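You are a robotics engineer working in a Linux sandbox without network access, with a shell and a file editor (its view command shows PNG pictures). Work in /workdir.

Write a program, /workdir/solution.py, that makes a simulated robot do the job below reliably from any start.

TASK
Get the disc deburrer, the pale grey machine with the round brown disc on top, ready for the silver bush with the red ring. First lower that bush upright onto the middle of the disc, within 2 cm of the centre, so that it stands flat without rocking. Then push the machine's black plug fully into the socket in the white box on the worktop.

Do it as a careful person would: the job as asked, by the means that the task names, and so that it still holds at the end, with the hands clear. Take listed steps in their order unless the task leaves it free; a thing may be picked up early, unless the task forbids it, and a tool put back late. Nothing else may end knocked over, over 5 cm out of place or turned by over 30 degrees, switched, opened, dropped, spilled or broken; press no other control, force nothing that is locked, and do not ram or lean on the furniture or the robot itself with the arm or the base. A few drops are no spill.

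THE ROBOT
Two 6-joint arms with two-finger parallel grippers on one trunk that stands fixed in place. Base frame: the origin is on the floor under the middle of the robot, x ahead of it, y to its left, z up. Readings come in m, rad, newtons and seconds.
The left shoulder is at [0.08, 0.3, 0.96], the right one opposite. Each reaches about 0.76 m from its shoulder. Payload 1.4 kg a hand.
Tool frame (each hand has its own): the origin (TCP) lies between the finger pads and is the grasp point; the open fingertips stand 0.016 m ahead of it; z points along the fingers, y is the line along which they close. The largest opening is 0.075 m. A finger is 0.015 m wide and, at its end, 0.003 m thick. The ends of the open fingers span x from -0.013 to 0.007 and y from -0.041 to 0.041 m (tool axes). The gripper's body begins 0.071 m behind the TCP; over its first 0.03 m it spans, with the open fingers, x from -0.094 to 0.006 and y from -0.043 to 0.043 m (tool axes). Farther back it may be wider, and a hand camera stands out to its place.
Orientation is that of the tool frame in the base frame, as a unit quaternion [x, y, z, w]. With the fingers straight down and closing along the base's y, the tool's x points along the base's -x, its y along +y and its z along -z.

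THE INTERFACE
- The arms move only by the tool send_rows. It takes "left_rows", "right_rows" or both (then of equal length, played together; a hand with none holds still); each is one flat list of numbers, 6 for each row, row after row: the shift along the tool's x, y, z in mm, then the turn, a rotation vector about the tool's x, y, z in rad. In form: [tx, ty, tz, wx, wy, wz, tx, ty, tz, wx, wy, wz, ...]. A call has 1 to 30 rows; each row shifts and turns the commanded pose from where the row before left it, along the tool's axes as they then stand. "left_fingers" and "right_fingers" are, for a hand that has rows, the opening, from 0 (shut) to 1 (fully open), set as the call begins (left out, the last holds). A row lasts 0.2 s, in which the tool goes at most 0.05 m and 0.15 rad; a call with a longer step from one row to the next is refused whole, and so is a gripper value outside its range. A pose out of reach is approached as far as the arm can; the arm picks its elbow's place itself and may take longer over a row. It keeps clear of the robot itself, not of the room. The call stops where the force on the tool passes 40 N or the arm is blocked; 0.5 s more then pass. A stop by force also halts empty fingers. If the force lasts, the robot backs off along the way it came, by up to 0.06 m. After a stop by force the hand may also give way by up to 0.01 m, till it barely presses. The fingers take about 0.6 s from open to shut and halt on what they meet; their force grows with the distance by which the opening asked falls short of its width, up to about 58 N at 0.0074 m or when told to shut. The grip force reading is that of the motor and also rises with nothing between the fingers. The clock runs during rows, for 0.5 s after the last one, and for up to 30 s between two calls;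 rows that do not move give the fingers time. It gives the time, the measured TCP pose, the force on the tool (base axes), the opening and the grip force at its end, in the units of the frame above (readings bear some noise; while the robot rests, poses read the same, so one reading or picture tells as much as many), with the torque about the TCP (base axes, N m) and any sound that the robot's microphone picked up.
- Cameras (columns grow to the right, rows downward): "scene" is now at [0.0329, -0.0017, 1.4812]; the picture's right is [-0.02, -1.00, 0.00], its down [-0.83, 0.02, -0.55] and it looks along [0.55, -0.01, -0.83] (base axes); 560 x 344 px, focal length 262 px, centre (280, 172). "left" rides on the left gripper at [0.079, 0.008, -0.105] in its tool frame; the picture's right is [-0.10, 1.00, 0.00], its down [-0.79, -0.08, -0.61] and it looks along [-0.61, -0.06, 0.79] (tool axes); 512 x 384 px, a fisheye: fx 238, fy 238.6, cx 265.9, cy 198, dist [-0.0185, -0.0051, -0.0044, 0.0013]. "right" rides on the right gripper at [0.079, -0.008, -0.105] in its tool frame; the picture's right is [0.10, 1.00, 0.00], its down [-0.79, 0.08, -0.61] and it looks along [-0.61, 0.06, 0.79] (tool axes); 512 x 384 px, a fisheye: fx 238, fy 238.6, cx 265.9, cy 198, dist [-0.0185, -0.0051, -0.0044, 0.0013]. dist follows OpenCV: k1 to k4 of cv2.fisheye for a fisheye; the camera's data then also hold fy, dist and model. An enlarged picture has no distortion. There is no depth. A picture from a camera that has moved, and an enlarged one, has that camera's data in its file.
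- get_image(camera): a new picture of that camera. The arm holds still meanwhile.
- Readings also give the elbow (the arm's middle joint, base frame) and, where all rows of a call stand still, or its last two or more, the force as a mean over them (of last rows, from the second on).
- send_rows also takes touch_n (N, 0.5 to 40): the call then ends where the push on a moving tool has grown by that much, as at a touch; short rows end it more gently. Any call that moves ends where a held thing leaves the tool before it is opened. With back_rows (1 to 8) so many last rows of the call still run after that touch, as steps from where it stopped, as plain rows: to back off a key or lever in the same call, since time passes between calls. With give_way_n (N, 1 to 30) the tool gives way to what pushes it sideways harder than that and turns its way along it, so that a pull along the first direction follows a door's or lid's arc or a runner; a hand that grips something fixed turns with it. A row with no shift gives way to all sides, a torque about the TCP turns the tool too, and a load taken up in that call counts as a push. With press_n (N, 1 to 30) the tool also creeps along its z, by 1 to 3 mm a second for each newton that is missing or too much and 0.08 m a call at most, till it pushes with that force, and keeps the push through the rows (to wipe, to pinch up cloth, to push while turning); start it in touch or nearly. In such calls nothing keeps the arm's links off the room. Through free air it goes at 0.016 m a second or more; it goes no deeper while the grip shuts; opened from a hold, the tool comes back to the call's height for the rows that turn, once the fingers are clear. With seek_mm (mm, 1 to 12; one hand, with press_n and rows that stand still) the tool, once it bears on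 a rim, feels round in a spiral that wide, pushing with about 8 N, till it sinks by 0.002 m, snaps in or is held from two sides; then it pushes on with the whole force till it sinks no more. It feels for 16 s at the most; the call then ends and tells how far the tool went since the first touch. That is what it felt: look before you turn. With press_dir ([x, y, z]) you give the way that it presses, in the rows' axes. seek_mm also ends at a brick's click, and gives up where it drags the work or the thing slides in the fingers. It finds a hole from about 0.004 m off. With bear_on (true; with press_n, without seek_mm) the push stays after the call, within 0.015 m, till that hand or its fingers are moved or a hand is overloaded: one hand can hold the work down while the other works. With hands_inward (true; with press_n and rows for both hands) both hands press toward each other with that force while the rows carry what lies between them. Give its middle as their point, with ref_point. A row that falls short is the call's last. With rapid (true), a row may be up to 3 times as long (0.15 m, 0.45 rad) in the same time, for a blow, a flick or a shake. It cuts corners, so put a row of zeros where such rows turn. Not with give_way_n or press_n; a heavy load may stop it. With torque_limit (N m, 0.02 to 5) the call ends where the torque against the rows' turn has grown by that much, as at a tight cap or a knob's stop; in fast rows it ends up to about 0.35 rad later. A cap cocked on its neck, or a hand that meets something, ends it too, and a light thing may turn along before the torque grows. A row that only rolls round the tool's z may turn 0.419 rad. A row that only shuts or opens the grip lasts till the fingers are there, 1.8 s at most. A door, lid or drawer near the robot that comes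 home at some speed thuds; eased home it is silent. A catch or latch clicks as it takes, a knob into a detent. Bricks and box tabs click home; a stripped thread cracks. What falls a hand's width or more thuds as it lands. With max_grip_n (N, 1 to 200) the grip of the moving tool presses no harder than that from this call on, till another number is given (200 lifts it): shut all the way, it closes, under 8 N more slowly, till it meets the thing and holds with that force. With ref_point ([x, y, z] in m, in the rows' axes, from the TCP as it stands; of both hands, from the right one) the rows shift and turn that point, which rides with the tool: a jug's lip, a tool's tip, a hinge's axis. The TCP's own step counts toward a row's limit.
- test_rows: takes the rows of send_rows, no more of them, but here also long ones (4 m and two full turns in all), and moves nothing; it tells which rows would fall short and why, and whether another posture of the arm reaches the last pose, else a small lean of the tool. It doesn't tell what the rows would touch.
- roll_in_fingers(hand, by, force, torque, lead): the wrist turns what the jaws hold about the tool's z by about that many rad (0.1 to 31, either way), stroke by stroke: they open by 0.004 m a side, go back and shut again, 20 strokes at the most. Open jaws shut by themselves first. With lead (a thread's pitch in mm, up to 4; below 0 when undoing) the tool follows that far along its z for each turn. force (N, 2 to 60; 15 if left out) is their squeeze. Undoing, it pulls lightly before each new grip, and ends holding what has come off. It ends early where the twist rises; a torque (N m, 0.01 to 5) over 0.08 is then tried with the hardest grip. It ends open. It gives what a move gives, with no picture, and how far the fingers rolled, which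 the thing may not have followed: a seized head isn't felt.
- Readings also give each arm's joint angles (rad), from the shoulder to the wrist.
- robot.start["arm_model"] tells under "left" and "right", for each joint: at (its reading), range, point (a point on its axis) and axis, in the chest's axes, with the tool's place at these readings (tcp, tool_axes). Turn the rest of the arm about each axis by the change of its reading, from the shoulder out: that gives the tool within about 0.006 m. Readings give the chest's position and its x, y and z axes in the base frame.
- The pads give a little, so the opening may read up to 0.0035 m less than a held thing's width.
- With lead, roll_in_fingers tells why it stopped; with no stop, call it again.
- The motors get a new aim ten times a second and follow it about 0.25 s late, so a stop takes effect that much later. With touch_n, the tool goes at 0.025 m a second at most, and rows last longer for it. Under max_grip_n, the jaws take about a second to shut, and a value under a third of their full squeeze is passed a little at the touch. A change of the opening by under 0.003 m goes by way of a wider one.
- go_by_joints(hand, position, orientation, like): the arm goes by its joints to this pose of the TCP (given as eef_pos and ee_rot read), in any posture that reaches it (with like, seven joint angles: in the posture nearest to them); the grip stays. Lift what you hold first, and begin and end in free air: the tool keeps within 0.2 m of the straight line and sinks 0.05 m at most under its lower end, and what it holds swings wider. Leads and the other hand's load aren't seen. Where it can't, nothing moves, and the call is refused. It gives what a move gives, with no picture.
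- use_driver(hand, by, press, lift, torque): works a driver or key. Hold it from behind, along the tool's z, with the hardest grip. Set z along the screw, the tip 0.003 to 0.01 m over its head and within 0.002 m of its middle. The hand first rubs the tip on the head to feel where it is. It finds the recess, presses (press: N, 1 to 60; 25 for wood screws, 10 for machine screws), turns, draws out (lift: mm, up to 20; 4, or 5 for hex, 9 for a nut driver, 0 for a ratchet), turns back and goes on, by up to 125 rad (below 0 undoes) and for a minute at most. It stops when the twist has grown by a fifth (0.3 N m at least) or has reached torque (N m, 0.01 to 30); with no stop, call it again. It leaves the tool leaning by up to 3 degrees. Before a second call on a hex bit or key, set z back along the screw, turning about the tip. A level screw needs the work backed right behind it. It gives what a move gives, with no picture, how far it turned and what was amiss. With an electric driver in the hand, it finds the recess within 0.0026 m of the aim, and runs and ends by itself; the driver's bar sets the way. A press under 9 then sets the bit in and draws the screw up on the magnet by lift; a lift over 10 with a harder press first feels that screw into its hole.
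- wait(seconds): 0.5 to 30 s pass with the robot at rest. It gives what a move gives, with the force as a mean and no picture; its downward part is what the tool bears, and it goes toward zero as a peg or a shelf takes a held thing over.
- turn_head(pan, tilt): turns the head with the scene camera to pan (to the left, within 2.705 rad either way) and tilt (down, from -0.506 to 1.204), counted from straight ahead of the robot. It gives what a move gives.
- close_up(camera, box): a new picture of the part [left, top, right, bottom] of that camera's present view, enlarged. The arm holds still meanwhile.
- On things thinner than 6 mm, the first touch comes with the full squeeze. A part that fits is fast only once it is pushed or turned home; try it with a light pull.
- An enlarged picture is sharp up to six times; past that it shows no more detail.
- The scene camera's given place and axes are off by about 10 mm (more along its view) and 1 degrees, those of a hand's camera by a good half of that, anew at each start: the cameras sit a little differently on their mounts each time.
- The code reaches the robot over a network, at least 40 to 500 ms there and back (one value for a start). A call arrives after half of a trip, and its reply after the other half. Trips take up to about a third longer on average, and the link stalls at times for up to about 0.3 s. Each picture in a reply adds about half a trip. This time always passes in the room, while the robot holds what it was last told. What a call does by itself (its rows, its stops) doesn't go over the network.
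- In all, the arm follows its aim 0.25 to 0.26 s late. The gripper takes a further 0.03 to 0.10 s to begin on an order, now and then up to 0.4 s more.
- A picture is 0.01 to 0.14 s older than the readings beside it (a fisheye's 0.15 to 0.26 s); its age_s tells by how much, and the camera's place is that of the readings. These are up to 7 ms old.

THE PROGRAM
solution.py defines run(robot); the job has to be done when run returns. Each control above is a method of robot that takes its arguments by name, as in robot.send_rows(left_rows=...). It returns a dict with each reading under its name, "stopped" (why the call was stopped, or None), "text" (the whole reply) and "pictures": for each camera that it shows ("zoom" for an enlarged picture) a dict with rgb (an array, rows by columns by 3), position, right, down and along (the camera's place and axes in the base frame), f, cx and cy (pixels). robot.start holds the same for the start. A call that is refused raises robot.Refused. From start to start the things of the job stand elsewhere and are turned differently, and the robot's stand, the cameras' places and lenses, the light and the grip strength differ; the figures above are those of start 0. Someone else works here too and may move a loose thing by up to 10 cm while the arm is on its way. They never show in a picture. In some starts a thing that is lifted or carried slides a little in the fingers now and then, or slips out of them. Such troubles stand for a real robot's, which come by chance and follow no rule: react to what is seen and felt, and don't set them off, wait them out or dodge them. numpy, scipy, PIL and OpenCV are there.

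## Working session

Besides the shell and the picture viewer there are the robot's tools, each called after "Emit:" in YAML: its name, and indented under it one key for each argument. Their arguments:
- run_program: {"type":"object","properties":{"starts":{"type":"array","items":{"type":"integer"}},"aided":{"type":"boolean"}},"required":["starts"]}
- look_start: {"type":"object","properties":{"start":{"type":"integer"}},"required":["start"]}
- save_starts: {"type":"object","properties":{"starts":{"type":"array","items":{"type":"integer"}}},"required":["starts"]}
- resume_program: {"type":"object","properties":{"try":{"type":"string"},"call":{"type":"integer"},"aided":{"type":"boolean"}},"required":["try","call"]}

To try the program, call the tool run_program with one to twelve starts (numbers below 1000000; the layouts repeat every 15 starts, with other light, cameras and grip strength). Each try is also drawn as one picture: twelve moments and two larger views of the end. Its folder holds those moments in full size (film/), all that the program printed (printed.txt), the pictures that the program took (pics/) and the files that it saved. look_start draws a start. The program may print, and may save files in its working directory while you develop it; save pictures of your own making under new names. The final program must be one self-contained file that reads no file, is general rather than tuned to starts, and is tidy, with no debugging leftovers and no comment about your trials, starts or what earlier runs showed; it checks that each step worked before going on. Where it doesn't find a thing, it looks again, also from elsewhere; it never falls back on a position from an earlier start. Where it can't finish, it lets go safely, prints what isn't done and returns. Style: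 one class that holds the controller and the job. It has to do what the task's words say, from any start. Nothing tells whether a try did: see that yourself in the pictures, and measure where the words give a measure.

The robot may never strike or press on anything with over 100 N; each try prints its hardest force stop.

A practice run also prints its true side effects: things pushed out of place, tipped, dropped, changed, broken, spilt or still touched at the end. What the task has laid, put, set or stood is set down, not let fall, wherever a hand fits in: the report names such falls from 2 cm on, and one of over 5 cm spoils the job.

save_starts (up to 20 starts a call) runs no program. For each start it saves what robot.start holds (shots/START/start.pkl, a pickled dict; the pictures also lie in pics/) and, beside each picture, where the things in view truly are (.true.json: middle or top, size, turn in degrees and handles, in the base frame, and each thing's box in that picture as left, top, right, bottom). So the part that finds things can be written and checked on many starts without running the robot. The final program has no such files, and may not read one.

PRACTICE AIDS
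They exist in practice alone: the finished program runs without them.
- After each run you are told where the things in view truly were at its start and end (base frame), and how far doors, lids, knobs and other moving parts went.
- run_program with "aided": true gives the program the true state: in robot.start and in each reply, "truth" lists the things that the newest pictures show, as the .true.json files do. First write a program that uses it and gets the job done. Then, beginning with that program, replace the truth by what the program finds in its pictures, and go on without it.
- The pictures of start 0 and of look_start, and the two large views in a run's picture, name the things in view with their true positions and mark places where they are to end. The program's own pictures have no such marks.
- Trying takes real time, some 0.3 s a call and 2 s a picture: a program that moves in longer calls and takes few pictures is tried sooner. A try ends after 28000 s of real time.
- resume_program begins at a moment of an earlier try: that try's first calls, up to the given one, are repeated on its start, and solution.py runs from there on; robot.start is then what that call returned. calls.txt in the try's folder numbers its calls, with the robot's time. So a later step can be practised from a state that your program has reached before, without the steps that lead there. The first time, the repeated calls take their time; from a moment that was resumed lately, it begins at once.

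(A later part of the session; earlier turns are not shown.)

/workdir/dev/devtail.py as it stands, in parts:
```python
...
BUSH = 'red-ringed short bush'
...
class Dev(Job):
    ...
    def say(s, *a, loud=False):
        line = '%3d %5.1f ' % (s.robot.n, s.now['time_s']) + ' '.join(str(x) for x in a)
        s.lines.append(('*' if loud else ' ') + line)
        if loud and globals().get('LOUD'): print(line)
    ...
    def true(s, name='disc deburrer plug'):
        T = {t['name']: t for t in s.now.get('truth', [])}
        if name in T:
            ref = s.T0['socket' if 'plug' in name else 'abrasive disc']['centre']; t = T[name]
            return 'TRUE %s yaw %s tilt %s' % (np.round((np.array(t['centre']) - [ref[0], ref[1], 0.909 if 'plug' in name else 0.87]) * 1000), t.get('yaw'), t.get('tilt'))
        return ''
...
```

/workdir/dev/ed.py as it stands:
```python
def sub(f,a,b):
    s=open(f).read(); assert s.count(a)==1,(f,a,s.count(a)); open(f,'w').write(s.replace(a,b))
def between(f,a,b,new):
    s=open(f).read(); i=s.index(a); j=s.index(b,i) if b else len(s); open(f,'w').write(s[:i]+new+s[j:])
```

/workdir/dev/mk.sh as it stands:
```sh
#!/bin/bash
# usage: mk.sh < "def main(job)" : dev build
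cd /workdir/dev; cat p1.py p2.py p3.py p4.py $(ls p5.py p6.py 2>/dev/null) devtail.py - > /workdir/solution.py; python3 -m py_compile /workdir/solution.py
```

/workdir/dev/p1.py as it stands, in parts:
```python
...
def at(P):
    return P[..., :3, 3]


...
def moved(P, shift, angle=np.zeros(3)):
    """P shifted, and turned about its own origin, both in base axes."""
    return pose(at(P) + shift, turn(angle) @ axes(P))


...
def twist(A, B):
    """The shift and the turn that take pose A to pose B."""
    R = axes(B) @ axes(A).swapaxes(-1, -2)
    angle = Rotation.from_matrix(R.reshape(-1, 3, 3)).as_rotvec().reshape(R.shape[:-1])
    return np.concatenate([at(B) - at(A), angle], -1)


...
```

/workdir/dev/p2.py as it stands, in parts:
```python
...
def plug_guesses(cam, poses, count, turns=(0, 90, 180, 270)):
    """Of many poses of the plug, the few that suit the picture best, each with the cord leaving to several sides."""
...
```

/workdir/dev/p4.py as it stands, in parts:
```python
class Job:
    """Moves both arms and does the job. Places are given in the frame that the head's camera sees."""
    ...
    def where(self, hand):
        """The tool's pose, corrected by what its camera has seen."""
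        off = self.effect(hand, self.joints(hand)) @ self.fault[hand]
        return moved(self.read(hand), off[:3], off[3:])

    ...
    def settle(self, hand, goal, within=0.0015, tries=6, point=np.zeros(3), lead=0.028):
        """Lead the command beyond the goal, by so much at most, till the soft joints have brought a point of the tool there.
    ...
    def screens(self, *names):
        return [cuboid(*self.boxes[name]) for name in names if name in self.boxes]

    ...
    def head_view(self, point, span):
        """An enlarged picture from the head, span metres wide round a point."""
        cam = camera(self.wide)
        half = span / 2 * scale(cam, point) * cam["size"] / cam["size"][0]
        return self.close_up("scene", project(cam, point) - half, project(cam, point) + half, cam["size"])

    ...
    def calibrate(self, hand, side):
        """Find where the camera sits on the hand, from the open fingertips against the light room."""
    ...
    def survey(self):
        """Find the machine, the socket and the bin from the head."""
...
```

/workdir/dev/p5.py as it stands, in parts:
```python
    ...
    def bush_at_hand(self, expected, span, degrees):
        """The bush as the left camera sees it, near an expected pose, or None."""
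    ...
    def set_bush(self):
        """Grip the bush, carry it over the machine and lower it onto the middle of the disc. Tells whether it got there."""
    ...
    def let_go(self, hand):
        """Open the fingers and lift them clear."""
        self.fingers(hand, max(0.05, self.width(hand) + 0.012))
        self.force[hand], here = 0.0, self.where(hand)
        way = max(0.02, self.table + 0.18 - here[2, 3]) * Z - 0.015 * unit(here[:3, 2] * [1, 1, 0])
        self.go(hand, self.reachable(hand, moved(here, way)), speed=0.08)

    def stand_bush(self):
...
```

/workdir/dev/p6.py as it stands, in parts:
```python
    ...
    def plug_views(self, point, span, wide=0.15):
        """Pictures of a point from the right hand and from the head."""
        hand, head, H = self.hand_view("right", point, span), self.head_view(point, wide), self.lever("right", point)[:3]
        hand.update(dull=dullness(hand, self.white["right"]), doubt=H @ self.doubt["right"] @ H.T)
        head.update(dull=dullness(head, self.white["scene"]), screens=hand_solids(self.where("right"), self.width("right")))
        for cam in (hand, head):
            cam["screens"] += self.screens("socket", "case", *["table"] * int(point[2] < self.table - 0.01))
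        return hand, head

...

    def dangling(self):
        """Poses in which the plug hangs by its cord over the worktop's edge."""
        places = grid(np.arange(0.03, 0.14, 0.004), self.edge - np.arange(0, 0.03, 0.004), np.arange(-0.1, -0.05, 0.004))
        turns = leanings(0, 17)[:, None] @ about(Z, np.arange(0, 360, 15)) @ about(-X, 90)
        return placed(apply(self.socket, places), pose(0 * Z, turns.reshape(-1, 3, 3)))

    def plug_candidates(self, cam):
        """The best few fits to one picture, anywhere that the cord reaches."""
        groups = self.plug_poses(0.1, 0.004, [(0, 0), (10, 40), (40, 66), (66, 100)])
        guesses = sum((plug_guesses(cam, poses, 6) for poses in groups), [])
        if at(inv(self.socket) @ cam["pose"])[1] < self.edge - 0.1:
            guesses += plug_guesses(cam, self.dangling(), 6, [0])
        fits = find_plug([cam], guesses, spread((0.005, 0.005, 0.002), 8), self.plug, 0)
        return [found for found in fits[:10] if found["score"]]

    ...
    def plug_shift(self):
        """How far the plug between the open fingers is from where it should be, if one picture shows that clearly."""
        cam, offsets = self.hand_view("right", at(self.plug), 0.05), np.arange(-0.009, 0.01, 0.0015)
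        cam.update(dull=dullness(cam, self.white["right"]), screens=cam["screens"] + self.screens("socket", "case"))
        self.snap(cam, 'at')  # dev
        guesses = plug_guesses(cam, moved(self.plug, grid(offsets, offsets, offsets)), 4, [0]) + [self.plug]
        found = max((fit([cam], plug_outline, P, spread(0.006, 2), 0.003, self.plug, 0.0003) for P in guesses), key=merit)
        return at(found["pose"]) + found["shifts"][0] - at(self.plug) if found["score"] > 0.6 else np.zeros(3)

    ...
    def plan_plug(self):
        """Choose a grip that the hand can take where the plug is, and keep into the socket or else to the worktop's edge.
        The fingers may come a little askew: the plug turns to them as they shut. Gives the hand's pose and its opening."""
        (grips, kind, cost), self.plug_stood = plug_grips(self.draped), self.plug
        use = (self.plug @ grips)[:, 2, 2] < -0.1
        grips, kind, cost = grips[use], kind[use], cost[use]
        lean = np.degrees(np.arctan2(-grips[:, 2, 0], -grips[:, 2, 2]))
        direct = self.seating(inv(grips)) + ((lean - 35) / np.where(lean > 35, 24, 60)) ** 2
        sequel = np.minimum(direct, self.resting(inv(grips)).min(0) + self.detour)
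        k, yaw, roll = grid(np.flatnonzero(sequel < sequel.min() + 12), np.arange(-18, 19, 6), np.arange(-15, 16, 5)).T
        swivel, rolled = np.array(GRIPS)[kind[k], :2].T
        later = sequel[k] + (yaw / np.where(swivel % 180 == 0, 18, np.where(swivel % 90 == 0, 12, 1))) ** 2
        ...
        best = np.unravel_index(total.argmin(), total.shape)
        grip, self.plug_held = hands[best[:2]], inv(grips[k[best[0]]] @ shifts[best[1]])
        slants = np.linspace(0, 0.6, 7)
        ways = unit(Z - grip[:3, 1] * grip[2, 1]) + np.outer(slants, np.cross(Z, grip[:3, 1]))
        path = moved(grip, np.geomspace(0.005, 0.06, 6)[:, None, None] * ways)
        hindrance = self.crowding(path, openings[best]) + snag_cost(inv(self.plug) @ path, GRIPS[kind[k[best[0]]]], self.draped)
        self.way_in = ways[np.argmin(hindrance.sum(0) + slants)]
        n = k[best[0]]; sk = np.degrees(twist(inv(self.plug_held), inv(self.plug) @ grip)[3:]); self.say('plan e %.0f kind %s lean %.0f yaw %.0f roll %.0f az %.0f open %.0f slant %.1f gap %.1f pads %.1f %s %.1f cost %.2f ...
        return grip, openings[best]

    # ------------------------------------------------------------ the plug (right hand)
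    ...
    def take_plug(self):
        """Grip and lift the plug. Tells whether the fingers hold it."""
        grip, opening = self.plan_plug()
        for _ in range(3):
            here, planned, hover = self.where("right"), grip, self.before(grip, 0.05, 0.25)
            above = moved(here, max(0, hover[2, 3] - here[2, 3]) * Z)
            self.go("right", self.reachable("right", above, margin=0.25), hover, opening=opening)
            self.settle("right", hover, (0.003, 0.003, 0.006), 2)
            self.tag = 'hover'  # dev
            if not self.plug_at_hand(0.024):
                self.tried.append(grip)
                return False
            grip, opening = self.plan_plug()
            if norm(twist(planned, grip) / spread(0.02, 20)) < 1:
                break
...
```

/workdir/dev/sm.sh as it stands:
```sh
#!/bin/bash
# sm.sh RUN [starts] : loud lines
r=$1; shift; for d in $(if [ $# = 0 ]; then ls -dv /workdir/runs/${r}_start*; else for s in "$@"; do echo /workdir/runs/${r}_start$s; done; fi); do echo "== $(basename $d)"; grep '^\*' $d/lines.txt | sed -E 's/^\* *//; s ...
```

```bash
cd /workdir/dev; python3 - <<'EOF'
from ed import *
between('p6.py','    def dangling(self):','    def plug_candidates','')
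sub('p6.py','''        if at(inv(self.socket) @ cam["pose"])[1] < self.edge - 0.1:
            guesses += plug_guesses(cam, self.dangling(), 6, [0])
''','')
sub('p6.py','self.screens("socket", "case", *["table"] * int(point[2] < self.table - 0.01))','self.screens("socket", "case")')
sub('p6.py',"        return grip, openings[best]\n","        return (grip if total.min() < 45 else None), openings[best]\n")
sub('p6.py','''        The fingers may come a little askew: the plug turns to them as they shut. Gives the hand's pose and its opening."""''','''        The fingers may come a little askew: the plug turns to them as they shut.
        Gives the hand's pose (None if there is no room for it) and its opening."""''')
sub('p6.py','''        grip, opening = self.plan_plug()
        for _ in range(3):
''','''        grip, opening = self.plan_plug()
        if grip is None:
            return False
        for _ in range(3):
''')
sub('p6.py','''            grip, opening = self.plan_plug()
            if norm(twist(planned''','''            grip, opening = self.plan_plug()
            if grip is None:
                return False
            if norm(twist(planned''')
EOF
diff <(cat old/v83/p?.py) <(cat p?.py) | grep '^[<>]' | cut -c1-150
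```

```text
>             if "left the tool" in str(reply["stopped"]):
>                 print(f"What the {hand} hand held has slipped out.")
<         return bush is not None and norm(at(bush) - at(self.machine)) < 0.0165 and tilt(bush) < 8
>         return bush is not None and norm(at(bush) - at(self.machine)) < 0.015 and tilt(bush) < 8
>             if self.width("left") < NECK + BARREL:      # the fingers are on its neck, perhaps because it has slid down
>                 self.bush_held = self.bush_held @ pose((at(inv(self.bush_held))[2] - 0.049) * Z)
<     def let_go(self, hand, opening, rise):
>     def unload(self, hand):
>         """Lower what a hand may still hold, till it rests on something."""
>         for _ in range(30):
>             holding = self.now[hand + "_gripper_force"] > 10 and self.width(hand) > 0.015
>             if not holding or self.aim[hand][2, 3] < self.read(hand)[2, 3] - 0.012 or self.where(hand)[2, 3] < self.table + 0.01:
>                 return
>             self.glide(hand, [moved(self.aim[hand], -0.008 * Z)], 0.04)
> 
>     def let_go(self, hand):
<         self.fingers(hand, opening)
>         self.fingers(hand, max(0.05, self.width(hand) + 0.012))
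<         self.go(hand, self.reachable(hand, moved(here, rise * Z - 0.015 * unit(here[:3, 2] * [1, 1, 0]))), speed=0.08)
>         way = max(0.02, self.table + 0.18 - here[2, 3]) * Z - 0.015 * unit(here[:3, 2] * [1, 1, 0])
>         self.go(hand, self.reachable(hand, moved(here, way)), speed=0.08)
>             else:
>                 self.unload("left")
<             self.let_go("left", max(0.05, self.width("left") + 0.012), max(0.02, self.table + 0.18 - self.where("left")[2, 3]))
>             self.let_go("left")
<         The fingers may come a little askew: the plug turns to them as they shut. Gives the hand's pose and its opening."""
>         The fingers may come a little askew: the plug turns to them as they shut.
>         Gives the hand's pose (None if there is no room for it) and its opening."""
<         return grip, openings[best]
>         return (grip if total.min() < 45 else None), openings[best]
>         if grip is None:
>             return False
>             if grip is None:
>                 return False
<         """Lower what a hand still holds till it rests on something, let go, and take the hands clear."""
>         """Set down what the hands still hold, and take them clear."""
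<             if self.now[hand + "_gripper_force"] > 10 and self.width(hand) > 0.015:
<                 for _ in range(30):
<                     if self.aim[hand][2, 3] < self.read(hand)[2, 3] - 0.012 or self.where(hand)[2, 3] < self.table + 0.01:
<                         break
<                     self.glide(hand, [moved(self.aim[hand], -0.008 * Z)], 0.04)
<                 self.let_go(hand, self.width(hand) + 0.012, 0.08)
<             if self.boxes:
<                 self.park(hand)
>             self.unload(hand)
>             self.let_go(hand)
>             self.park(hand)
<             with contextlib.suppress(self.robot.Refused):
<                 self.withdraw()
>             if self.boxes:
>                 with contextlib.suppress(self.robot.Refused):
>                     self.withdraw()
```

```bash
cd /workdir/dev; cat > exp_n.py <<'EOF'
CAP=330
def main(job):
    once=[1]; c=job.T0[BUSH]['centre']
    if 0.19<c[1]<0.2:
        def sb(s):
            if once: once.pop(); g=moved(s.where('left'),0.023*Z); held=s.bush_held; s.settle('left',g,0.002)
            return Job.set_bush(s)
        Dev.set_bush=sb
    elif c[1]<0.15:
        Dev.bush_at_hand=lambda s,*a: (once.pop() and None) if s.tag=='held' and once else Job.bush_at_hand(s,*a)
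    def lg(s,h):
        s.head_view(at(s.machine)+[0,0.1,0],0.5); s.say('let go',s.true(BUSH),loud=True); Job.let_go(s,h)
    Dev.let_go=lg
    job.survey(); job.calibrate('left',1); job.stand_bush()
EOF
bash mk.sh < exp_n.py
```

```text
(no output)
```

Emit:
run_program:
  starts: [101,4,7]
  aided: true

```text
start 101: the program ran to its end; ended at 109 s after 63 calls; force stops 0; side effects: none; picture: runs/085_start101/film.png
truly, at the start (base frame, m): red-ringed short bush middle [0.511, 0.219, 0.899], turned 3.0 degrees; abrasive disc middle [0.597, 0.0, 0.961], turned to 0.0 degrees (shut 0.0, open 360.0); disc deburrer plug middle [0.666, -0.121, 0.891], turned -148.0 degrees; socket middle [0.557, -0.147, 0.898], turned 90.0 degrees; reject bin middle [0.64, 0.26, 0.915], turned 90.0 degrees; disc deburrer cord middle [0.642, -0.119, 0.892]; suction head middle [0.595, -0.53, 0.89], turned 90.0 degrees; vent button middle [0.595, -0.53, 0.922], slid to -0.0 (shut 0.0, open 0.003); machined bush middle [0.8, -0.142, 0.902], turned 90.0 degrees; finished part carrier middle [0.8, -0.11, 0.876], turned 90.0 degrees
truly, at the end (base frame, m): red-ringed short bush middle [0.588, 0.002, 0.995], turned 2.0 degrees; abrasive disc middle [0.597, 0.0, 0.961], turned to 0.1 degrees (shut 0.0, open 360.0); disc deburrer plug middle [0.666, -0.121, 0.891], turned -148.0 degrees; socket middle [0.557, -0.147, 0.898], turned 90.0 degrees; reject bin middle [0.64, 0.26, 0.915], turned 90.0 degrees; disc deburrer cord middle [0.642, -0.119, 0.892]; suction head middle [0.595, -0.53, 0.89], turned 90.0 degrees; vent button middle [0.595, -0.53, 0.922], slid to -0.0 (shut 0.0, open 0.003); machined bush middle [0.8, -0.142, 0.902], turned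 90.0 degrees; finished part carrier middle [0.8, -0.11, 0.876], turned 90.0 degrees
truly, parts that move: abrasive disc turns from 0 (shut) to 360 (open) degrees: 0 at the start, 0 to 0.1 on the way, 0.1 at the end; vent button slides from 0 (shut) to 3 (open) mm: -0 at the start, -0 to -0 on the way, -0 at the end; parts scale tare button slides from 0 (shut) to 2 (open) mm: -0 at the start, -0 to -0 on the way, -0 at the end

start 4: the program ran to its end; ended at 114 s after 62 calls; force stops 0; side effects: none; picture: runs/085_start4/film.png
truly, at the start (base frame, m): red-ringed short bush middle [0.515, 0.197, 0.899], turned 65.0 degrees; abrasive disc middle [0.597, 0.05, 0.961], turned to 0.0 degrees (shut 0.0, open 360.0); disc deburrer plug middle [0.646, -0.088, 0.891], turned 89.0 degrees; socket middle [0.557, -0.097, 0.898], turned 90.0 degrees; reject bin middle [0.64, 0.31, 0.915], turned 90.0 degrees; suction head middle [0.595, -0.48, 0.89], turned 90.0 degrees; vent button middle [0.595, -0.48, 0.922], slid to -0.0 (shut 0.0, open 0.003); disc deburrer cord middle [0.66, -0.081, 0.886]; black nest plate middle [0.499, -0.687, 0.8], turned 90.0 degrees
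truly, at the end (base frame, m): red-ringed short bush middle [0.59, 0.052, 0.995], turned 38.0 degrees; abrasive disc middle [0.597, 0.05, 0.961], turned to 0.1 degrees (shut 0.0, open 360.0); disc deburrer plug middle [0.646, -0.088, 0.891], turned 89.0 degrees; socket middle [0.557, -0.097, 0.898], turned 90.0 degrees; suction head middle [0.595, -0.48, 0.89], turned 90.0 degrees; vent button middle [0.595, -0.48, 0.922], slid to -0.0 (shut 0.0, open 0.003); reject bin middle [0.64, 0.31, 0.915], turned 90.0 degrees; disc deburrer cord middle [0.66, -0.081, 0.886]; black nest plate middle [0.499, -0.687, 0.8], turned 90.0 degrees
truly, parts that move: abrasive disc turns from 0 (shut) to 360 (open) degrees: 0 at the start, 0 to 0.1 on the way, 0.1 at the end; vent button slides from 0 (shut) to 3 (open) mm: -0 at the start, -0 to -0 on the way, -0 at the end; parts scale tare button slides from 0 (shut) to 2 (open) mm: -0 at the start, -0 to -0 on the way, -0 at the end

start 7: the program ran to its end; ended at 161 s after 101 calls; force stops 0; side effects: none; picture: runs/085_start7/film.png
truly, at the start (base frame, m): red-ringed short bush middle [0.556, 0.136, 0.899], turned 160.0 degrees; abrasive disc middle [0.597, 0.0, 0.961], turned to 0.0 degrees (shut 0.0, open 360.0); disc deburrer plug middle [0.629, -0.163, 0.891], turned 12.0 degrees; socket middle [0.557, -0.147, 0.898], turned 90.0 degrees; reject bin middle [0.64, 0.26, 0.915], turned 90.0 degrees; suction head middle [0.595, -0.53, 0.89], turned 90.0 degrees; vent button middle [0.595, -0.53, 0.922], slid to -0.0 (shut 0.0, open 0.003); machined bush middle [0.8, -0.142, 0.902], turned 90.0 degrees; finished part carrier middle [0.8, -0.11, 0.876], turned 90.0 degrees
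truly, at the end (base frame, m): red-ringed short bush middle [0.596, 0.0, 0.995], turned 167.0 degrees; abrasive disc middle [0.597, 0.0, 0.961], turned to -0.0 degrees (shut 0.0, open 360.0); disc deburrer plug middle [0.629, -0.163, 0.891], turned 12.0 degrees; socket middle [0.557, -0.147, 0.898], turned 90.0 degrees; disc deburrer cord middle [0.645, -0.154, 0.886]; reject bin middle [0.64, 0.26, 0.915], turned 90.0 degrees; suction head middle [0.595, -0.53, 0.89], turned 90.0 degrees; vent button middle [0.595, -0.53, 0.922], slid to -0.0 (shut 0.0, open 0.003); machined bush middle [0.8, -0.142, 0.902], turned 90.0 degrees; finished part carrier middle [0.8, -0.11, 0.876], turned 90.0 degrees
truly, parts that move: abrasive disc turns from 0 (shut) to 360 (open) degrees: 0 at the start, 0 to 0 on the way, -0 at the end; vent button slides from 0 (shut) to 3 (open) mm: -0 at the start, -0 to -0 on the way, -0 at the end; parts scale tare button slides from 0 (shut) to 2 (open) mm: -0 at the start, -0 to -0 on the way, -0 at the end
```

```bash
cd /workdir/dev; bash sm.sh 085 | grep -v 'plan '
```

```text
== 085_start4
13 bush from head [-80.3 146.2 -98.2] T [-82 147 29] yaw 65 tilt 0
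31 bush width 25 T [-88 146 29] yaw 63 tilt 0
34 in hand [-8.6 0.3 -2 -0.3 -2.6 -0.1] 0.025 T [-79 144 126] yaw 63 tilt 2
41 in hand [0.7 -0.5 -1.9 0.3 0.1 0 ] 0.025 T [10 -1 139] yaw 38 tilt 2
50 low T [2 -2 126] yaw 38 tilt 4
55 down [-4.9 2.3 1.5 0.2 0.6 -0 ] T [-4 1 126] yaw 38 tilt 6
62 bush from head [-4.9 2.4 -1 ] T [-7 2 125] yaw 38 tilt 0
== 085_start7
13 bush from head [-42 135.6 -97.2] T [-41 136 29] yaw 160 tilt 0
30 bush width 34 T [-40 138 29] yaw 161 tilt 0
51 failed 0.034 T [-20 132 31] yaw 161 tilt 8
52 let go T [-20 132 31] yaw 161 tilt 8
58 bush from head [-14.6 129.4 -97.4] T [-14 129 29] yaw 167 tilt 0
76 bush width 34 T [-14 131 29] yaw 167 tilt 0
79 in hand [0.5 -0.2 -0.6 0.7 1.6 0 ] 0.034 T [-3 127 149] yaw 167 tilt 2
84 in hand [-1.7 0.9 -1.1 1.2 2.6 0 ] 0.034 T [3 -4 153] yaw 167 tilt 2
91 low T [-1 -1 133] yaw 167 tilt 4
95 down [-1.8 2.1 -0.2 0.8 1.2 0 ] T [-3 0 125] yaw 167 tilt 2
101 bush from head [-0.1 0 -0.5] T [-1 0 125] yaw 167 tilt 0
== 085_start101
13 bush from head [-85.1 220.6 -97.3] T [-86 219 29] yaw 3 tilt 0
32 bush width 33.8 T [-86 220 29] yaw 3 tilt 0
37 drawn in 0.0338 T [-41 131 47] yaw 2 tilt 1
40 in hand [-4.4 -0.1 -1.2 0.3 4.5 0.1] 0.0338 T [-33 130 152] yaw 3 tilt 2
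46 in hand [2.6 -0.3 0 -0.3 -3.3 0 ] 0.0338 T [-8 -12 149] yaw 2 tilt 3
51 low T [-1 -2 130] yaw 2 tilt 0
57 down [-7 3.5 0.2 1.6 2.8 -0.5] T [-7 1 126] yaw 2 tilt 3
63 bush from head [-6.9 2.1 -0.4] T [-9 2 125] yaw 2 tilt 0
```

```bash
cd /workdir/dev; cat final.sh; bash final.sh; mkdir -p old/v86; cp /workdir/solution.py old/v86/; cp p?*.py old/v86/ 2>/dev/null; wc /workdir/solution.py; ls
```

```text
#!/bin/bash
# final build: parts without dev lines
cd /workdir/dev; cat p1.py p2.py p3.py p4.py p5.py p6.py | grep -v '# dev$' > ${1:-/workdir/solution.py}; python3 -m py_compile ${1:-/workdir/solution.py}
 1630 11242 90367 /workdir/solution.py
all.png
base.py
bench.py
bench2.pkl
bench2.py
bench_out.pkl
benchh.pkl
benchh.py
data.py
devtail.py
dv.py
ed.py
exp1.py
exp10.py
exp11.py
exp12.py
exp13.py
exp14.py
exp15.py
exp16.py
exp17.py
exp18.py
exp2.py
exp3.py
exp4.py
exp5.py
exp6.py
exp7.py
exp8.py
exp9.py
exp_d.py
exp_n.py
exp_p.py
exp_q.py
exp_r.py
exp_w.py
final.sh
fixed.py
fr.py
fr2.py
geo.py
ident.py
kin.py
ld.py
lp.py
mk.sh
mv.py
old
ov.py
p1.py
p2.py
p3.py
p4.py
p5.py
p6.py
pinch.py
prof.py
reach.py
show.py
sm.sh
t.png
t0.py
t2.png
t_all.py
t_at.py
t_b.py
t_bin.py
t_blk.py
t_bush.py
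t_c.py
t_col.py
t_cord.py
t_dbg.py
t_dg.py
t_dg2.py
t_fl.py
t_fuse.py
t_g.py
t_gen.py
t_h.py
t_h2.py
t_ik.py
t_k.py
t_k2.py
t_kinds.py
t_lay.py
t_lf.py
t_ly.py
t_m.py
t_mach.py
t_mem.py
t_model.py
t_mv.py
t_or.py
t_pb.py
t_pins.py
t_plan.py
t_plan2.py
t_plug.py
t_plug2.py
t_plug3.py
t_prof.py
t_q.py
t_r.py
t_reach.py
t_reach_b.py
t_right.py
t_seam.py
t_site.py
t_sock.py
t_sock2.py
t_sock3.py
t_stick.py
t_sw.py
t_tip.py
t_top.py
t_tri.py
t_v.py
t_x.py
tile.py
vis.py
z0.png
```

Emit:
run_program:
  starts: [252,253,254,255,256,257,258,259,260,261,262,263]

```text
start 252: the program ran to its end; ended at 341 s after 172 calls; force stops 0; side effects: none; picture: runs/086_start252/film.png
truly, at the start (base frame, m): red-ringed short bush middle [0.524, 0.12, 0.899], turned -163.0 degrees; abrasive disc middle [0.597, 0.0, 0.961], turned to 0.0 degrees (shut 0.0, open 360.0); disc deburrer plug middle [0.671, -0.136, 0.891], turned 96.0 degrees; socket middle [0.557, -0.147, 0.898], turned 90.0 degrees; reject bin middle [0.64, 0.26, 0.915], turned 90.0 degrees; suction head middle [0.595, -0.53, 0.89], turned 90.0 degrees; vent button middle [0.595, -0.53, 0.922], slid to -0.0 (shut 0.0, open 0.003); machined bush middle [0.8, -0.142, 0.902], turned 90.0 degrees; finished part carrier middle [0.8, -0.11, 0.876], turned 90.0 degrees
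truly, at the end (base frame, m): red-ringed short bush middle [0.597, -0.001, 0.995], turned -125.0 degrees; abrasive disc middle [0.597, 0.0, 0.961], turned to 0.1 degrees (shut 0.0, open 360.0); disc deburrer plug middle [0.557, -0.147, 0.912], turned 90.0 degrees; socket middle [0.557, -0.147, 0.898], turned 90.0 degrees; reject bin middle [0.64, 0.26, 0.915], turned 90.0 degrees; disc deburrer cord middle [0.626, -0.132, 0.895]; vent button middle [0.595, -0.53, 0.922], slid to -0.0 (shut 0.0, open 0.003); suction head middle [0.595, -0.53, 0.89], turned 90.0 degrees
truly, parts that move: abrasive disc turns from 0 (shut) to 360 (open) degrees: 0 at the start, 0 to 0.1 on the way, 0.1 at the end; vent button slides from 0 (shut) to 3 (open) mm: -0 at the start, -0 to -0 on the way, -0 at the end; parts scale tare button slides from 0 (shut) to 2 (open) mm: -0 at the start, -0 to -0 on the way, -0 at the end
The bush stands on the middle of the disc, and the plug is in its socket.

start 253: the program ran to its end; ended at 584 s after 264 calls; force stops 1, the hardest at 40 N; side effects: none; picture: runs/086_start253/film.png
truly, at the start (base frame, m): red-ringed short bush middle [0.568, 0.098, 0.899], turned 152.0 degrees; abrasive disc middle [0.647, -0.05, 0.961], turned to 0.0 degrees (shut 0.0, open 360.0); disc deburrer plug middle [0.713, -0.201, 0.891], turned 3.0 degrees; socket middle [0.607, -0.197, 0.898], turned 90.0 degrees; reject bin middle [0.69, 0.21, 0.915], turned 90.0 degrees; suction head middle [0.645, -0.58, 0.89], turned 90.0 degrees; vent button middle [0.645, -0.58, 0.922], slid to -0.0 (shut 0.0, open 0.003)
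truly, at the end (base frame, m): red-ringed short bush middle [0.646, -0.052, 0.995], turned 133.0 degrees; abrasive disc middle [0.647, -0.05, 0.961], turned to 1.1 degrees (shut 0.0, open 360.0); disc deburrer plug middle [0.607, -0.197, 0.912], turned 90.0 degrees; socket middle [0.607, -0.197, 0.898], turned 90.0 degrees; reject bin middle [0.69, 0.21, 0.915], turned 90.0 degrees; disc deburrer cord middle [0.671, -0.178, 0.893]; vent button middle [0.645, -0.58, 0.922], slid to -0.0 (shut 0.0, open 0.003); suction head middle [0.645, -0.58, 0.89], turned 90.0 degrees
truly, parts that move: abrasive disc turns from 0 (shut) to 360 (open) degrees: 0 at the start, 0 to 1.1 on the way, 1.1 at the end; vent button slides from 0 (shut) to 3 (open) mm: -0 at the start, -0 to -0 on the way, -0 at the end; parts scale tare button slides from 0 (shut) to 2 (open) mm: -0 at the start, -0 to -0 on the way, -0 at the end
What the right hand held has slipped out.
What the right hand held has slipped out.
The bush stands on the middle of the disc, and the plug is in its socket.

start 254: the program ran to its end; ended at 517 s after 229 calls; force stops 0; side effects: none; picture: runs/086_start254/film.png
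truly, at the start (base frame, m): red-ringed short bush middle [0.5, 0.163, 0.899], turned 71.0 degrees; abrasive disc middle [0.547, 0.0, 0.961], turned to 0.0 degrees (shut 0.0, open 360.0); disc deburrer plug middle [0.594, -0.179, 0.891], turned -77.0 degrees; socket middle [0.507, -0.147, 0.898], turned 90.0 degrees; disc deburrer cord middle [0.583, -0.143, 0.89]; suction head middle [0.545, -0.53, 0.89], turned 90.0 degrees; vent button middle [0.545, -0.53, 0.922], slid to -0.0 (shut 0.0, open 0.003); reject bin middle [0.59, 0.26, 0.915], turned 90.0 degrees; machined bush middle [0.75, -0.142, 0.902], turned 90.0 degrees; finished part carrier middle [0.75, -0.11, 0.876], turned 90.0 degrees; square cover plate middle [0.826, -0.31, 0.871], turned 86.0 degrees; square cover plate middle [0.828, -0.415, 0.871], turned 91.0 degrees; black nest plate middle [0.449, -0.737, 0.8], turned 90.0 degrees; machined bush middle [0.818, -0.142, 0.902], turned 90.0 degrees
truly, at the end (base frame, m): red-ringed short bush middle [0.544, 0.0, 0.995], turned 38.0 degrees; abrasive disc middle [0.547, 0.0, 0.961], turned to 0.4 degrees (shut 0.0, open 360.0); disc deburrer plug middle [0.507, -0.147, 0.912], turned 90.0 degrees; socket middle [0.507, -0.147, 0.898], turned 90.0 degrees; reject bin middle [0.59, 0.26, 0.915], turned 90.0 degrees; disc deburrer cord middle [0.575, -0.134, 0.903]; vent button middle [0.545, -0.53, 0.922], slid to -0.0 (shut 0.0, open 0.003); suction head middle [0.545, -0.53, 0.89], turned 90.0 degrees; machined bush middle [0.75, -0.142, 0.902], turned 90.0 degrees; finished part carrier middle [0.75, -0.11, 0.876], turned 90.0 degrees; lid middle [0.83, 0.27, 0.933], turned 90.0 degrees
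truly, parts that move: abrasive disc turns from 0 (shut) to 360 (open) degrees: 0 at the start, 0 to 0.4 on the way, 0.4 at the end; vent button slides from 0 (shut) to 3 (open) mm: -0 at the start, -0 to -0 on the way, -0 at the end; parts scale tare button slides from 0 (shut) to 2 (open) mm: -0 at the start, -0 to -0 on the way, -0 at the end
The bush stands on the middle of the disc, and the plug is in its socket.

start 255: the program ran to its end; ended at 316 s after 167 calls; force stops 0; side effects: none; picture: runs/086_start255/film.png
truly, at the start (base frame, m): red-ringed short bush middle [0.512, 0.123, 0.899], turned 118.0 degrees; abrasive disc middle [0.597, 0.0, 0.961], turned to 0.0 degrees (shut 0.0, open 360.0); disc deburrer plug middle [0.632, -0.117, 0.891], turned -1.0 degrees; socket middle [0.557, -0.147, 0.898], turned 90.0 degrees; reject bin middle [0.64, 0.26, 0.915], turned 90.0 degrees; disc deburrer cord middle [0.642, -0.142, 0.889]; suction head middle [0.595, -0.53, 0.89], turned 90.0 degrees; vent button middle [0.595, -0.53, 0.922], slid to -0.0 (shut 0.0, open 0.003); machined bush middle [0.8, -0.142, 0.902], turned 90.0 degrees; finished part carrier middle [0.8, -0.11, 0.876], turned 90.0 degrees
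truly, at the end (base frame, m): red-ringed short bush middle [0.592, -0.001, 0.995], turned 144.0 degrees; abrasive disc middle [0.597, 0.0, 0.961], turned to 4.2 degrees (shut 0.0, open 360.0); disc deburrer plug middle [0.557, -0.147, 0.912], turned 90.0 degrees; socket middle [0.557, -0.147, 0.898], turned 90.0 degrees; reject bin middle [0.64, 0.26, 0.915], turned 90.0 degrees; disc deburrer cord middle [0.629, -0.134, 0.902]; vent button middle [0.595, -0.53, 0.922], slid to -0.0 (shut 0.0, open 0.003); suction head middle [0.595, -0.53, 0.89], turned 90.0 degrees; machined bush middle [0.8, -0.142, 0.902], turned 90.0 degrees
truly, parts that move: abrasive disc turns from 0 (shut) to 360 (open) degrees: 0 at the start, 0 to 4.2 on the way, 4.2 at the end; vent button slides from 0 (shut) to 3 (open) mm: -0 at the start, -0 to -0 on the way, -0 at the end; parts scale tare button slides from 0 (shut) to 2 (open) mm: -0 at the start, -0 to -0 on the way, -0 at the end
The bush stands on the middle of the disc, and the plug is in its socket.

start 256: the program ran to its end; ended at 383 s after 177 calls; force stops 0; side effects: none; picture: runs/086_start256/film.png
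truly, at the start (base frame, m): red-ringed short bush middle [0.561, 0.149, 0.899], turned 23.0 degrees; abrasive disc middle [0.647, 0.0, 0.961], turned to 0.0 degrees (shut 0.0, open 360.0); disc deburrer plug middle [0.68, -0.16, 0.891], turned -9.0 degrees; socket middle [0.607, -0.147, 0.898], turned 90.0 degrees; reject bin middle [0.69, 0.26, 0.915], turned 90.0 degrees; disc deburrer cord middle [0.689, -0.145, 0.889]; suction head middle [0.645, -0.53, 0.89], turned 90.0 degrees; vent button middle [0.645, -0.53, 0.922], slid to -0.0 (shut 0.0, open 0.003)
truly, at the end (base frame, m): red-ringed short bush middle [0.646, -0.003, 0.995], turned 13.0 degrees; abrasive disc middle [0.647, 0.0, 0.961], turned to -0.1 degrees (shut 0.0, open 360.0); disc deburrer plug middle [0.607, -0.147, 0.912], turned 90.0 degrees; socket middle [0.607, -0.147, 0.898], turned 90.0 degrees; reject bin middle [0.69, 0.26, 0.915], turned 90.0 degrees; disc deburrer cord middle [0.666, -0.121, 0.906]; vent button middle [0.645, -0.53, 0.922], slid to -0.0 (shut 0.0, open 0.003); suction head middle [0.645, -0.53, 0.89], turned 90.0 degrees
truly, parts that move: abrasive disc turns from 0 (shut) to 360 (open) degrees: 0 at the start, -0.1 to 0 on the way, -0.1 at the end; vent button slides from 0 (shut) to 3 (open) mm: -0 at the start, -0 to -0 on the way, -0 at the end; parts scale tare button slides from 0 (shut) to 2 (open) mm: -0 at the start, -0 to -0 on the way, -0 at the end
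The bush stands on the middle of the disc, and the plug is in its socket.

start 257: the program ran to its end; ended at 636 s after 302 calls; force stops 1, the hardest at 40 N; side effects: none; picture: runs/086_start257/film.png
truly, at the start (base frame, m): red-ringed short bush middle [0.558, 0.12, 0.899], turned -127.0 degrees; abrasive disc middle [0.597, 0.0, 0.961], turned to 0.0 degrees (shut 0.0, open 360.0); disc deburrer plug middle [0.666, -0.14, 0.891], turned 35.0 degrees; socket middle [0.557, -0.147, 0.898], turned 90.0 degrees; reject bin middle [0.64, 0.26, 0.915], turned 90.0 degrees; suction head middle [0.595, -0.53, 0.89], turned 90.0 degrees; vent button middle [0.595, -0.53, 0.922], slid to -0.0 (shut 0.0, open 0.003); disc deburrer cord middle [0.667, -0.144, 0.888]; machined bush middle [0.8, -0.142, 0.902], turned 90.0 degrees; finished part carrier middle [0.8, -0.11, 0.876], turned 90.0 degrees
truly, at the end (base frame, m): red-ringed short bush middle [0.61, 0.111, 0.901], turned -107.0 degrees; abrasive disc middle [0.597, 0.0, 0.961], turned to 0.0 degrees (shut 0.0, open 360.0); disc deburrer plug middle [0.666, -0.14, 0.891], turned 35.0 degrees; socket middle [0.557, -0.147, 0.898], turned 90.0 degrees; reject bin middle [0.64, 0.26, 0.915], turned 90.0 degrees; brass chip middle [0.605, 0.165, 0.871], turned 168.0 degrees; brass chip middle [0.625, 0.158, 0.871], turned -39.0 degrees; brass chip middle [0.616, 0.14, 0.871], turned 65.0 degrees; brass chip middle [0.644, 0.168, 0.871], turned 138.0 degrees; brass chip middle [0.635, 0.138, 0.871], turned 75.0 degrees; vent button middle [0.595, -0.53, 0.922], slid to -0.0 (shut 0.0, open 0.003); brass chip middle [0.663, 0.166, 0.871], turned -137.0 degrees; brass chip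 middle [0.657, 0.144, 0.871], turned -51.0 degrees; brass chip middle [0.683, 0.16, 0.871], turned 153.0 degrees; suction head middle [0.595, -0.53, 0.89], turned 90.0 degrees; brass chip middle [0.673, 0.138, 0.871], turned -98.0 degrees
truly, parts that move: abrasive disc turns from 0 (shut) to 360 (open) degrees: 0 at the start, 0 to 0 on the way, 0 at the end; vent button slides from 0 (shut) to 3 (open) mm: -0 at the start, -0 to -0 on the way, -0 at the end
What the left hand held has slipped out.
What the left hand held has slipped out.
What the left hand held has slipped out.
What the left hand held has slipped out.
Stopped: the bush does not stand on the middle of the disc. Not done: standing the bush on the disc; pushing the plug into its socket.

start 258: the program ran to its end; ended at 456 s after 229 calls; force stops 0; side effects: none; picture: runs/086_start258/film.png
truly, at the start (base frame, m): red-ringed short bush middle [0.515, 0.207, 0.899], turned -164.0 degrees; abrasive disc middle [0.597, 0.05, 0.961], turned to 0.0 degrees (shut 0.0, open 360.0); disc deburrer plug middle [0.651, -0.085, 0.891], turned 25.0 degrees; socket middle [0.557, -0.097, 0.898], turned 90.0 degrees; reject bin middle [0.64, 0.31, 0.915], turned 90.0 degrees; suction head middle [0.595, -0.48, 0.89], turned 90.0 degrees; vent button middle [0.595, -0.48, 0.922], slid to -0.0 (shut 0.0, open 0.003); disc deburrer cord middle [0.653, -0.094, 0.887]; black nest plate middle [0.499, -0.687, 0.8], turned 90.0 degrees
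truly, at the end (base frame, m): red-ringed short bush middle [0.589, 0.051, 0.995], turned -168.0 degrees; abrasive disc middle [0.597, 0.05, 0.961], turned to 0.1 degrees (shut 0.0, open 360.0); disc deburrer plug middle [0.557, -0.097, 0.912], turned 90.0 degrees; socket middle [0.557, -0.097, 0.898], turned 90.0 degrees; reject bin middle [0.64, 0.31, 0.915], turned 90.0 degrees; vent button middle [0.595, -0.48, 0.922], slid to -0.0 (shut 0.0, open 0.003); suction head middle [0.595, -0.48, 0.89], turned 90.0 degrees; disc deburrer cord middle [0.62, -0.081, 0.895]
truly, parts that move: abrasive disc turns from 0 (shut) to 360 (open) degrees: 0 at the start, 0 to 0.1 on the way, 0.1 at the end; vent button slides from 0 (shut) to 3 (open) mm: -0 at the start, -0 to -0 on the way, -0 at the end; parts scale tare button slides from 0 (shut) to 2 (open) mm: -0 at the start, -0 to -0 on the way, -0 at the end
What the right hand held has slipped out.
The bush stands on the middle of the disc, and the plug is in its socket.

start 259: the program ran to its end; ended at 323 s after 169 calls; force stops 0; side effects: none; picture: runs/086_start259/film.png
truly, at the start (base frame, m): red-ringed short bush middle [0.515, 0.197, 0.899], turned 65.0 degrees; abrasive disc middle [0.597, 0.05, 0.961], turned to 0.0 degrees (shut 0.0, open 360.0); disc deburrer plug middle [0.646, -0.088, 0.891], turned 89.0 degrees; socket middle [0.557, -0.097, 0.898], turned 90.0 degrees; reject bin middle [0.64, 0.31, 0.915], turned 90.0 degrees; suction head middle [0.595, -0.48, 0.89], turned 90.0 degrees; vent button middle [0.595, -0.48, 0.922], slid to -0.0 (shut 0.0, open 0.003); disc deburrer cord middle [0.66, -0.081, 0.886]; black nest plate middle [0.499, -0.687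, 0.8], turned 90.0 degrees
truly, at the end (base frame, m): red-ringed short bush middle [0.592, 0.051, 0.995], turned 65.0 degrees; abrasive disc middle [0.597, 0.05, 0.961], turned to -0.1 degrees (shut 0.0, open 360.0); disc deburrer plug middle [0.557, -0.097, 0.912], turned 90.0 degrees; socket middle [0.557, -0.097, 0.898], turned 90.0 degrees; reject bin middle [0.64, 0.31, 0.915], turned 90.0 degrees; vent button middle [0.595, -0.48, 0.922], slid to -0.0 (shut 0.0, open 0.003); suction head middle [0.595, -0.48, 0.89], turned 90.0 degrees; disc deburrer cord middle [0.618, -0.081, 0.894]
truly, parts that move: abrasive disc turns from 0 (shut) to 360 (open) degrees: 0 at the start, -0.1 to 0 on the way, -0.1 at the end; vent button slides from 0 (shut) to 3 (open) mm: -0 at the start, -0 to -0 on the way, -0 at the end; parts scale tare button slides from 0 (shut) to 2 (open) mm: -0 at the start, -0 to -0 on the way, -0 at the end
The bush stands on the middle of the disc, and the plug is in its socket.

start 260: the program ran to its end; ended at 480 s after 226 calls; force stops 0; side effects: none; picture: runs/086_start260/film.png
truly, at the start (base frame, m): red-ringed short bush middle [0.561, 0.119, 0.899], turned -80.0 degrees; abrasive disc middle [0.647, 0.0, 0.961], turned to 0.0 degrees (shut 0.0, open 360.0); disc deburrer plug middle [0.688, -0.166, 0.891], turned -129.0 degrees; socket middle [0.607, -0.147, 0.898], turned 90.0 degrees; reject bin middle [0.69, 0.26, 0.915], turned 90.0 degrees; disc deburrer cord middle [0.665, -0.113, 0.901]; suction head middle [0.645, -0.53, 0.89], turned 90.0 degrees; vent button middle [0.645, -0.53, 0.922], slid to -0.0 (shut 0.0, open 0.003)
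truly, at the end (base frame, m): red-ringed short bush middle [0.643, 0.001, 0.995], turned -65.0 degrees; abrasive disc middle [0.647, 0.0, 0.961], turned to 0.1 degrees (shut 0.0, open 360.0); disc deburrer plug middle [0.607, -0.147, 0.912], turned 90.0 degrees; socket middle [0.607, -0.147, 0.898], turned 90.0 degrees; reject bin middle [0.69, 0.26, 0.915], turned 90.0 degrees; disc deburrer cord middle [0.675, -0.119, 0.912]; vent button middle [0.645, -0.53, 0.922], slid to -0.0 (shut 0.0, open 0.003); suction head middle [0.645, -0.53, 0.89], turned 90.0 degrees
truly, parts that move: abrasive disc turns from 0 (shut) to 360 (open) degrees: 0 at the start, 0 to 0.1 on the way, 0.1 at the end; vent button slides from 0 (shut) to 3 (open) mm: -0 at the start, -0 to -0 on the way, -0 at the end; parts scale tare button slides from 0 (shut) to 2 (open) mm: -0 at the start, -0 to -0 on the way, -0 at the end
The bush stands on the middle of the disc, and the plug is in its socket.

start 261: the program ran to its end; ended at 666 s after 283 calls; force stops 0; side effects: none; picture: runs/086_start261/film.png
truly, at the start (base frame, m): red-ringed short bush middle [0.577, 0.139, 0.899], turned 96.0 degrees; abrasive disc middle [0.597, 0.0, 0.961], turned to 0.0 degrees (shut 0.0, open 360.0); disc deburrer plug middle [0.652, -0.14, 0.891], turned 154.0 degrees; socket middle [0.557, -0.147, 0.898], turned 90.0 degrees; reject bin middle [0.64, 0.26, 0.915], turned 90.0 degrees; suction head middle [0.595, -0.53, 0.89], turned 90.0 degrees; vent button middle [0.595, -0.53, 0.922], slid to -0.0 (shut 0.0, open 0.003); disc deburrer cord middle [0.656, -0.115, 0.887]; machined bush middle [0.8, -0.142, 0.902], turned 90.0 degrees; finished part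 carrier middle [0.8, -0.11, 0.876], turned 90.0 degrees
truly, at the end (base frame, m): red-ringed short bush middle [0.588, 0.003, 0.995], turned 126.0 degrees; abrasive disc middle [0.597, 0.0, 0.961], turned to 0.3 degrees (shut 0.0, open 360.0); disc deburrer plug middle [0.557, -0.147, 0.912], turned 90.0 degrees; socket middle [0.557, -0.147, 0.898], turned 90.0 degrees; reject bin middle [0.64, 0.262, 0.915], turned 89.0 degrees; vent button middle [0.595, -0.53, 0.922], slid to -0.0 (shut 0.0, open 0.003); disc deburrer cord middle [0.62, -0.131, 0.893]; suction head middle [0.595, -0.53, 0.89], turned 90.0 degrees
truly, parts that move: abrasive disc turns from 0 (shut) to 360 (open) degrees: 0 at the start, 0 to 0.3 on the way, 0.3 at the end; vent button slides from 0 (shut) to 3 (open) mm: -0 at the start, -0 to -0 on the way, -0 at the end; parts scale tare button slides from 0 (shut) to 2 (open) mm: -0 at the start, -0 to -0 on the way, -0 at the end
What the left hand held has slipped out.
What the left hand held has slipped out.
What the right hand held has slipped out.
The bush stands on the middle of the disc, and the plug is in its socket.

start 262: the program ran to its end; ended at 612 s after 328 calls; force stops 0; side effects: none; picture: runs/086_start262/film.png
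truly, at the start (base frame, m): red-ringed short bush middle [0.556, 0.136, 0.899], turned 160.0 degrees; abrasive disc middle [0.597, 0.0, 0.961], turned to 0.0 degrees (shut 0.0, open 360.0); disc deburrer plug middle [0.629, -0.163, 0.891], turned 12.0 degrees; socket middle [0.557, -0.147, 0.898], turned 90.0 degrees; reject bin middle [0.64, 0.26, 0.915], turned 90.0 degrees; suction head middle [0.595, -0.53, 0.89], turned 90.0 degrees; vent button middle [0.595, -0.53, 0.922], slid to -0.0 (shut 0.0, open 0.003); machined bush middle [0.8, -0.142, 0.902], turned 90.0 degrees; finished part carrier middle [0.8, -0.11, 0.876], turned 90.0 degrees
truly, at the end (base frame, m): red-ringed short bush middle [0.595, -0.001, 0.995], turned 173.0 degrees; abrasive disc middle [0.597, 0.0, 0.961], turned to 0.5 degrees (shut 0.0, open 360.0); disc deburrer plug middle [0.557, -0.147, 0.912], turned 90.0 degrees; socket middle [0.557, -0.147, 0.898], turned 90.0 degrees; reject bin middle [0.637, 0.278, 0.915], turned 82.0 degrees; vent button middle [0.595, -0.53, 0.922], slid to -0.0 (shut 0.0, open 0.003); disc deburrer cord middle [0.621, -0.13, 0.893]; suction head middle [0.595, -0.53, 0.89], turned 90.0 degrees
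truly, parts that move: abrasive disc turns from 0 (shut) to 360 (open) degrees: 0 at the start, 0 to 0.5 on the way, 0.5 at the end; vent button slides from 0 (shut) to 3 (open) mm: -0 at the start, -0 to -0 on the way, -0 at the end; parts scale tare button slides from 0 (shut) to 2 (open) mm: -0 at the start, -0 to -0 on the way, -0 at the end
What the left hand held has slipped out.
The bush stands on the middle of the disc, and the plug is in its socket.

start 263: the program ran to its end; ended at 316 s after 169 calls; force stops 0; side effects: none; picture: runs/086_start263/film.png
truly, at the start (base frame, m): red-ringed short bush middle [0.485, 0.13, 0.899], turned 33.0 degrees; abrasive disc middle [0.547, 0.0, 0.961], turned to 0.0 degrees (shut 0.0, open 360.0); disc deburrer plug middle [0.592, -0.152, 0.892], turned -133.0 degrees; socket middle [0.507, -0.147, 0.898], turned 90.0 degrees; disc deburrer cord middle [0.59, -0.129, 0.891]; suction head middle [0.545, -0.53, 0.89], turned 90.0 degrees; vent button middle [0.545, -0.53, 0.922], slid to -0.0 (shut 0.0, open 0.003); reject bin middle [0.59, 0.26, 0.915], turned 90.0 degrees; machined bush middle [0.75, -0.142, 0.902], turned 90.0 degrees; finished part carrier middle [0.75, -0.11, 0.876], turned 90.0 degrees; square cover plate middle [0.826, -0.31, 0.871], turned 86.0 degrees; square cover plate middle [0.828, -0.415, 0.871], turned 91.0 degrees; black nest plate middle [0.449, -0.737, 0.8], turned 90.0 degrees; machined bush middle [0.818, -0.142, 0.902], turned 90.0 degrees
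truly, at the end (base frame, m): red-ringed short bush middle [0.541, 0.001, 0.995], turned 73.0 degrees; abrasive disc middle [0.547, 0.0, 0.961], turned to 0.4 degrees (shut 0.0, open 360.0); disc deburrer plug middle [0.507, -0.147, 0.912], turned 90.0 degrees; socket middle [0.507, -0.147, 0.898], turned 90.0 degrees; reject bin middle [0.59, 0.26, 0.915], turned 90.0 degrees; disc deburrer cord middle [0.575, -0.136, 0.9]; vent button middle [0.545, -0.53, 0.922], slid to -0.0 (shut 0.0, open 0.003); suction head middle [0.545, -0.53, 0.89], turned 90.0 degrees; machined bush middle [0.75, -0.142, 0.902], turned 90.0 degrees; finished part carrier middle [0.75, -0.11, 0.876], turned 90.0 degrees; lid middle [0.83, 0.27, 0.933], turned 90.0 degrees; sample tin middle [0.83, 0.27, 0.9], turned 90.0 degrees; square cover plate middle [0.826, -0.31, 0.871], turned 86.0 degrees; machined bush middle [0.818, -0.142, 0.902], turned 90.0 degrees
truly, parts that move: abrasive disc turns from 0 (shut) to 360 (open) degrees: 0 at the start, 0 to 0.4 on the way, 0.4 at the end; vent button slides from 0 (shut) to 3 (open) mm: -0 at the start, -0 to -0 on the way, -0 at the end; parts scale tare button slides from 0 (shut) to 2 (open) mm: -0 at the start, -0 to -0 on the way, -0 at the end
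The bush stands on the middle of the disc, and the plug is in its socket.
```

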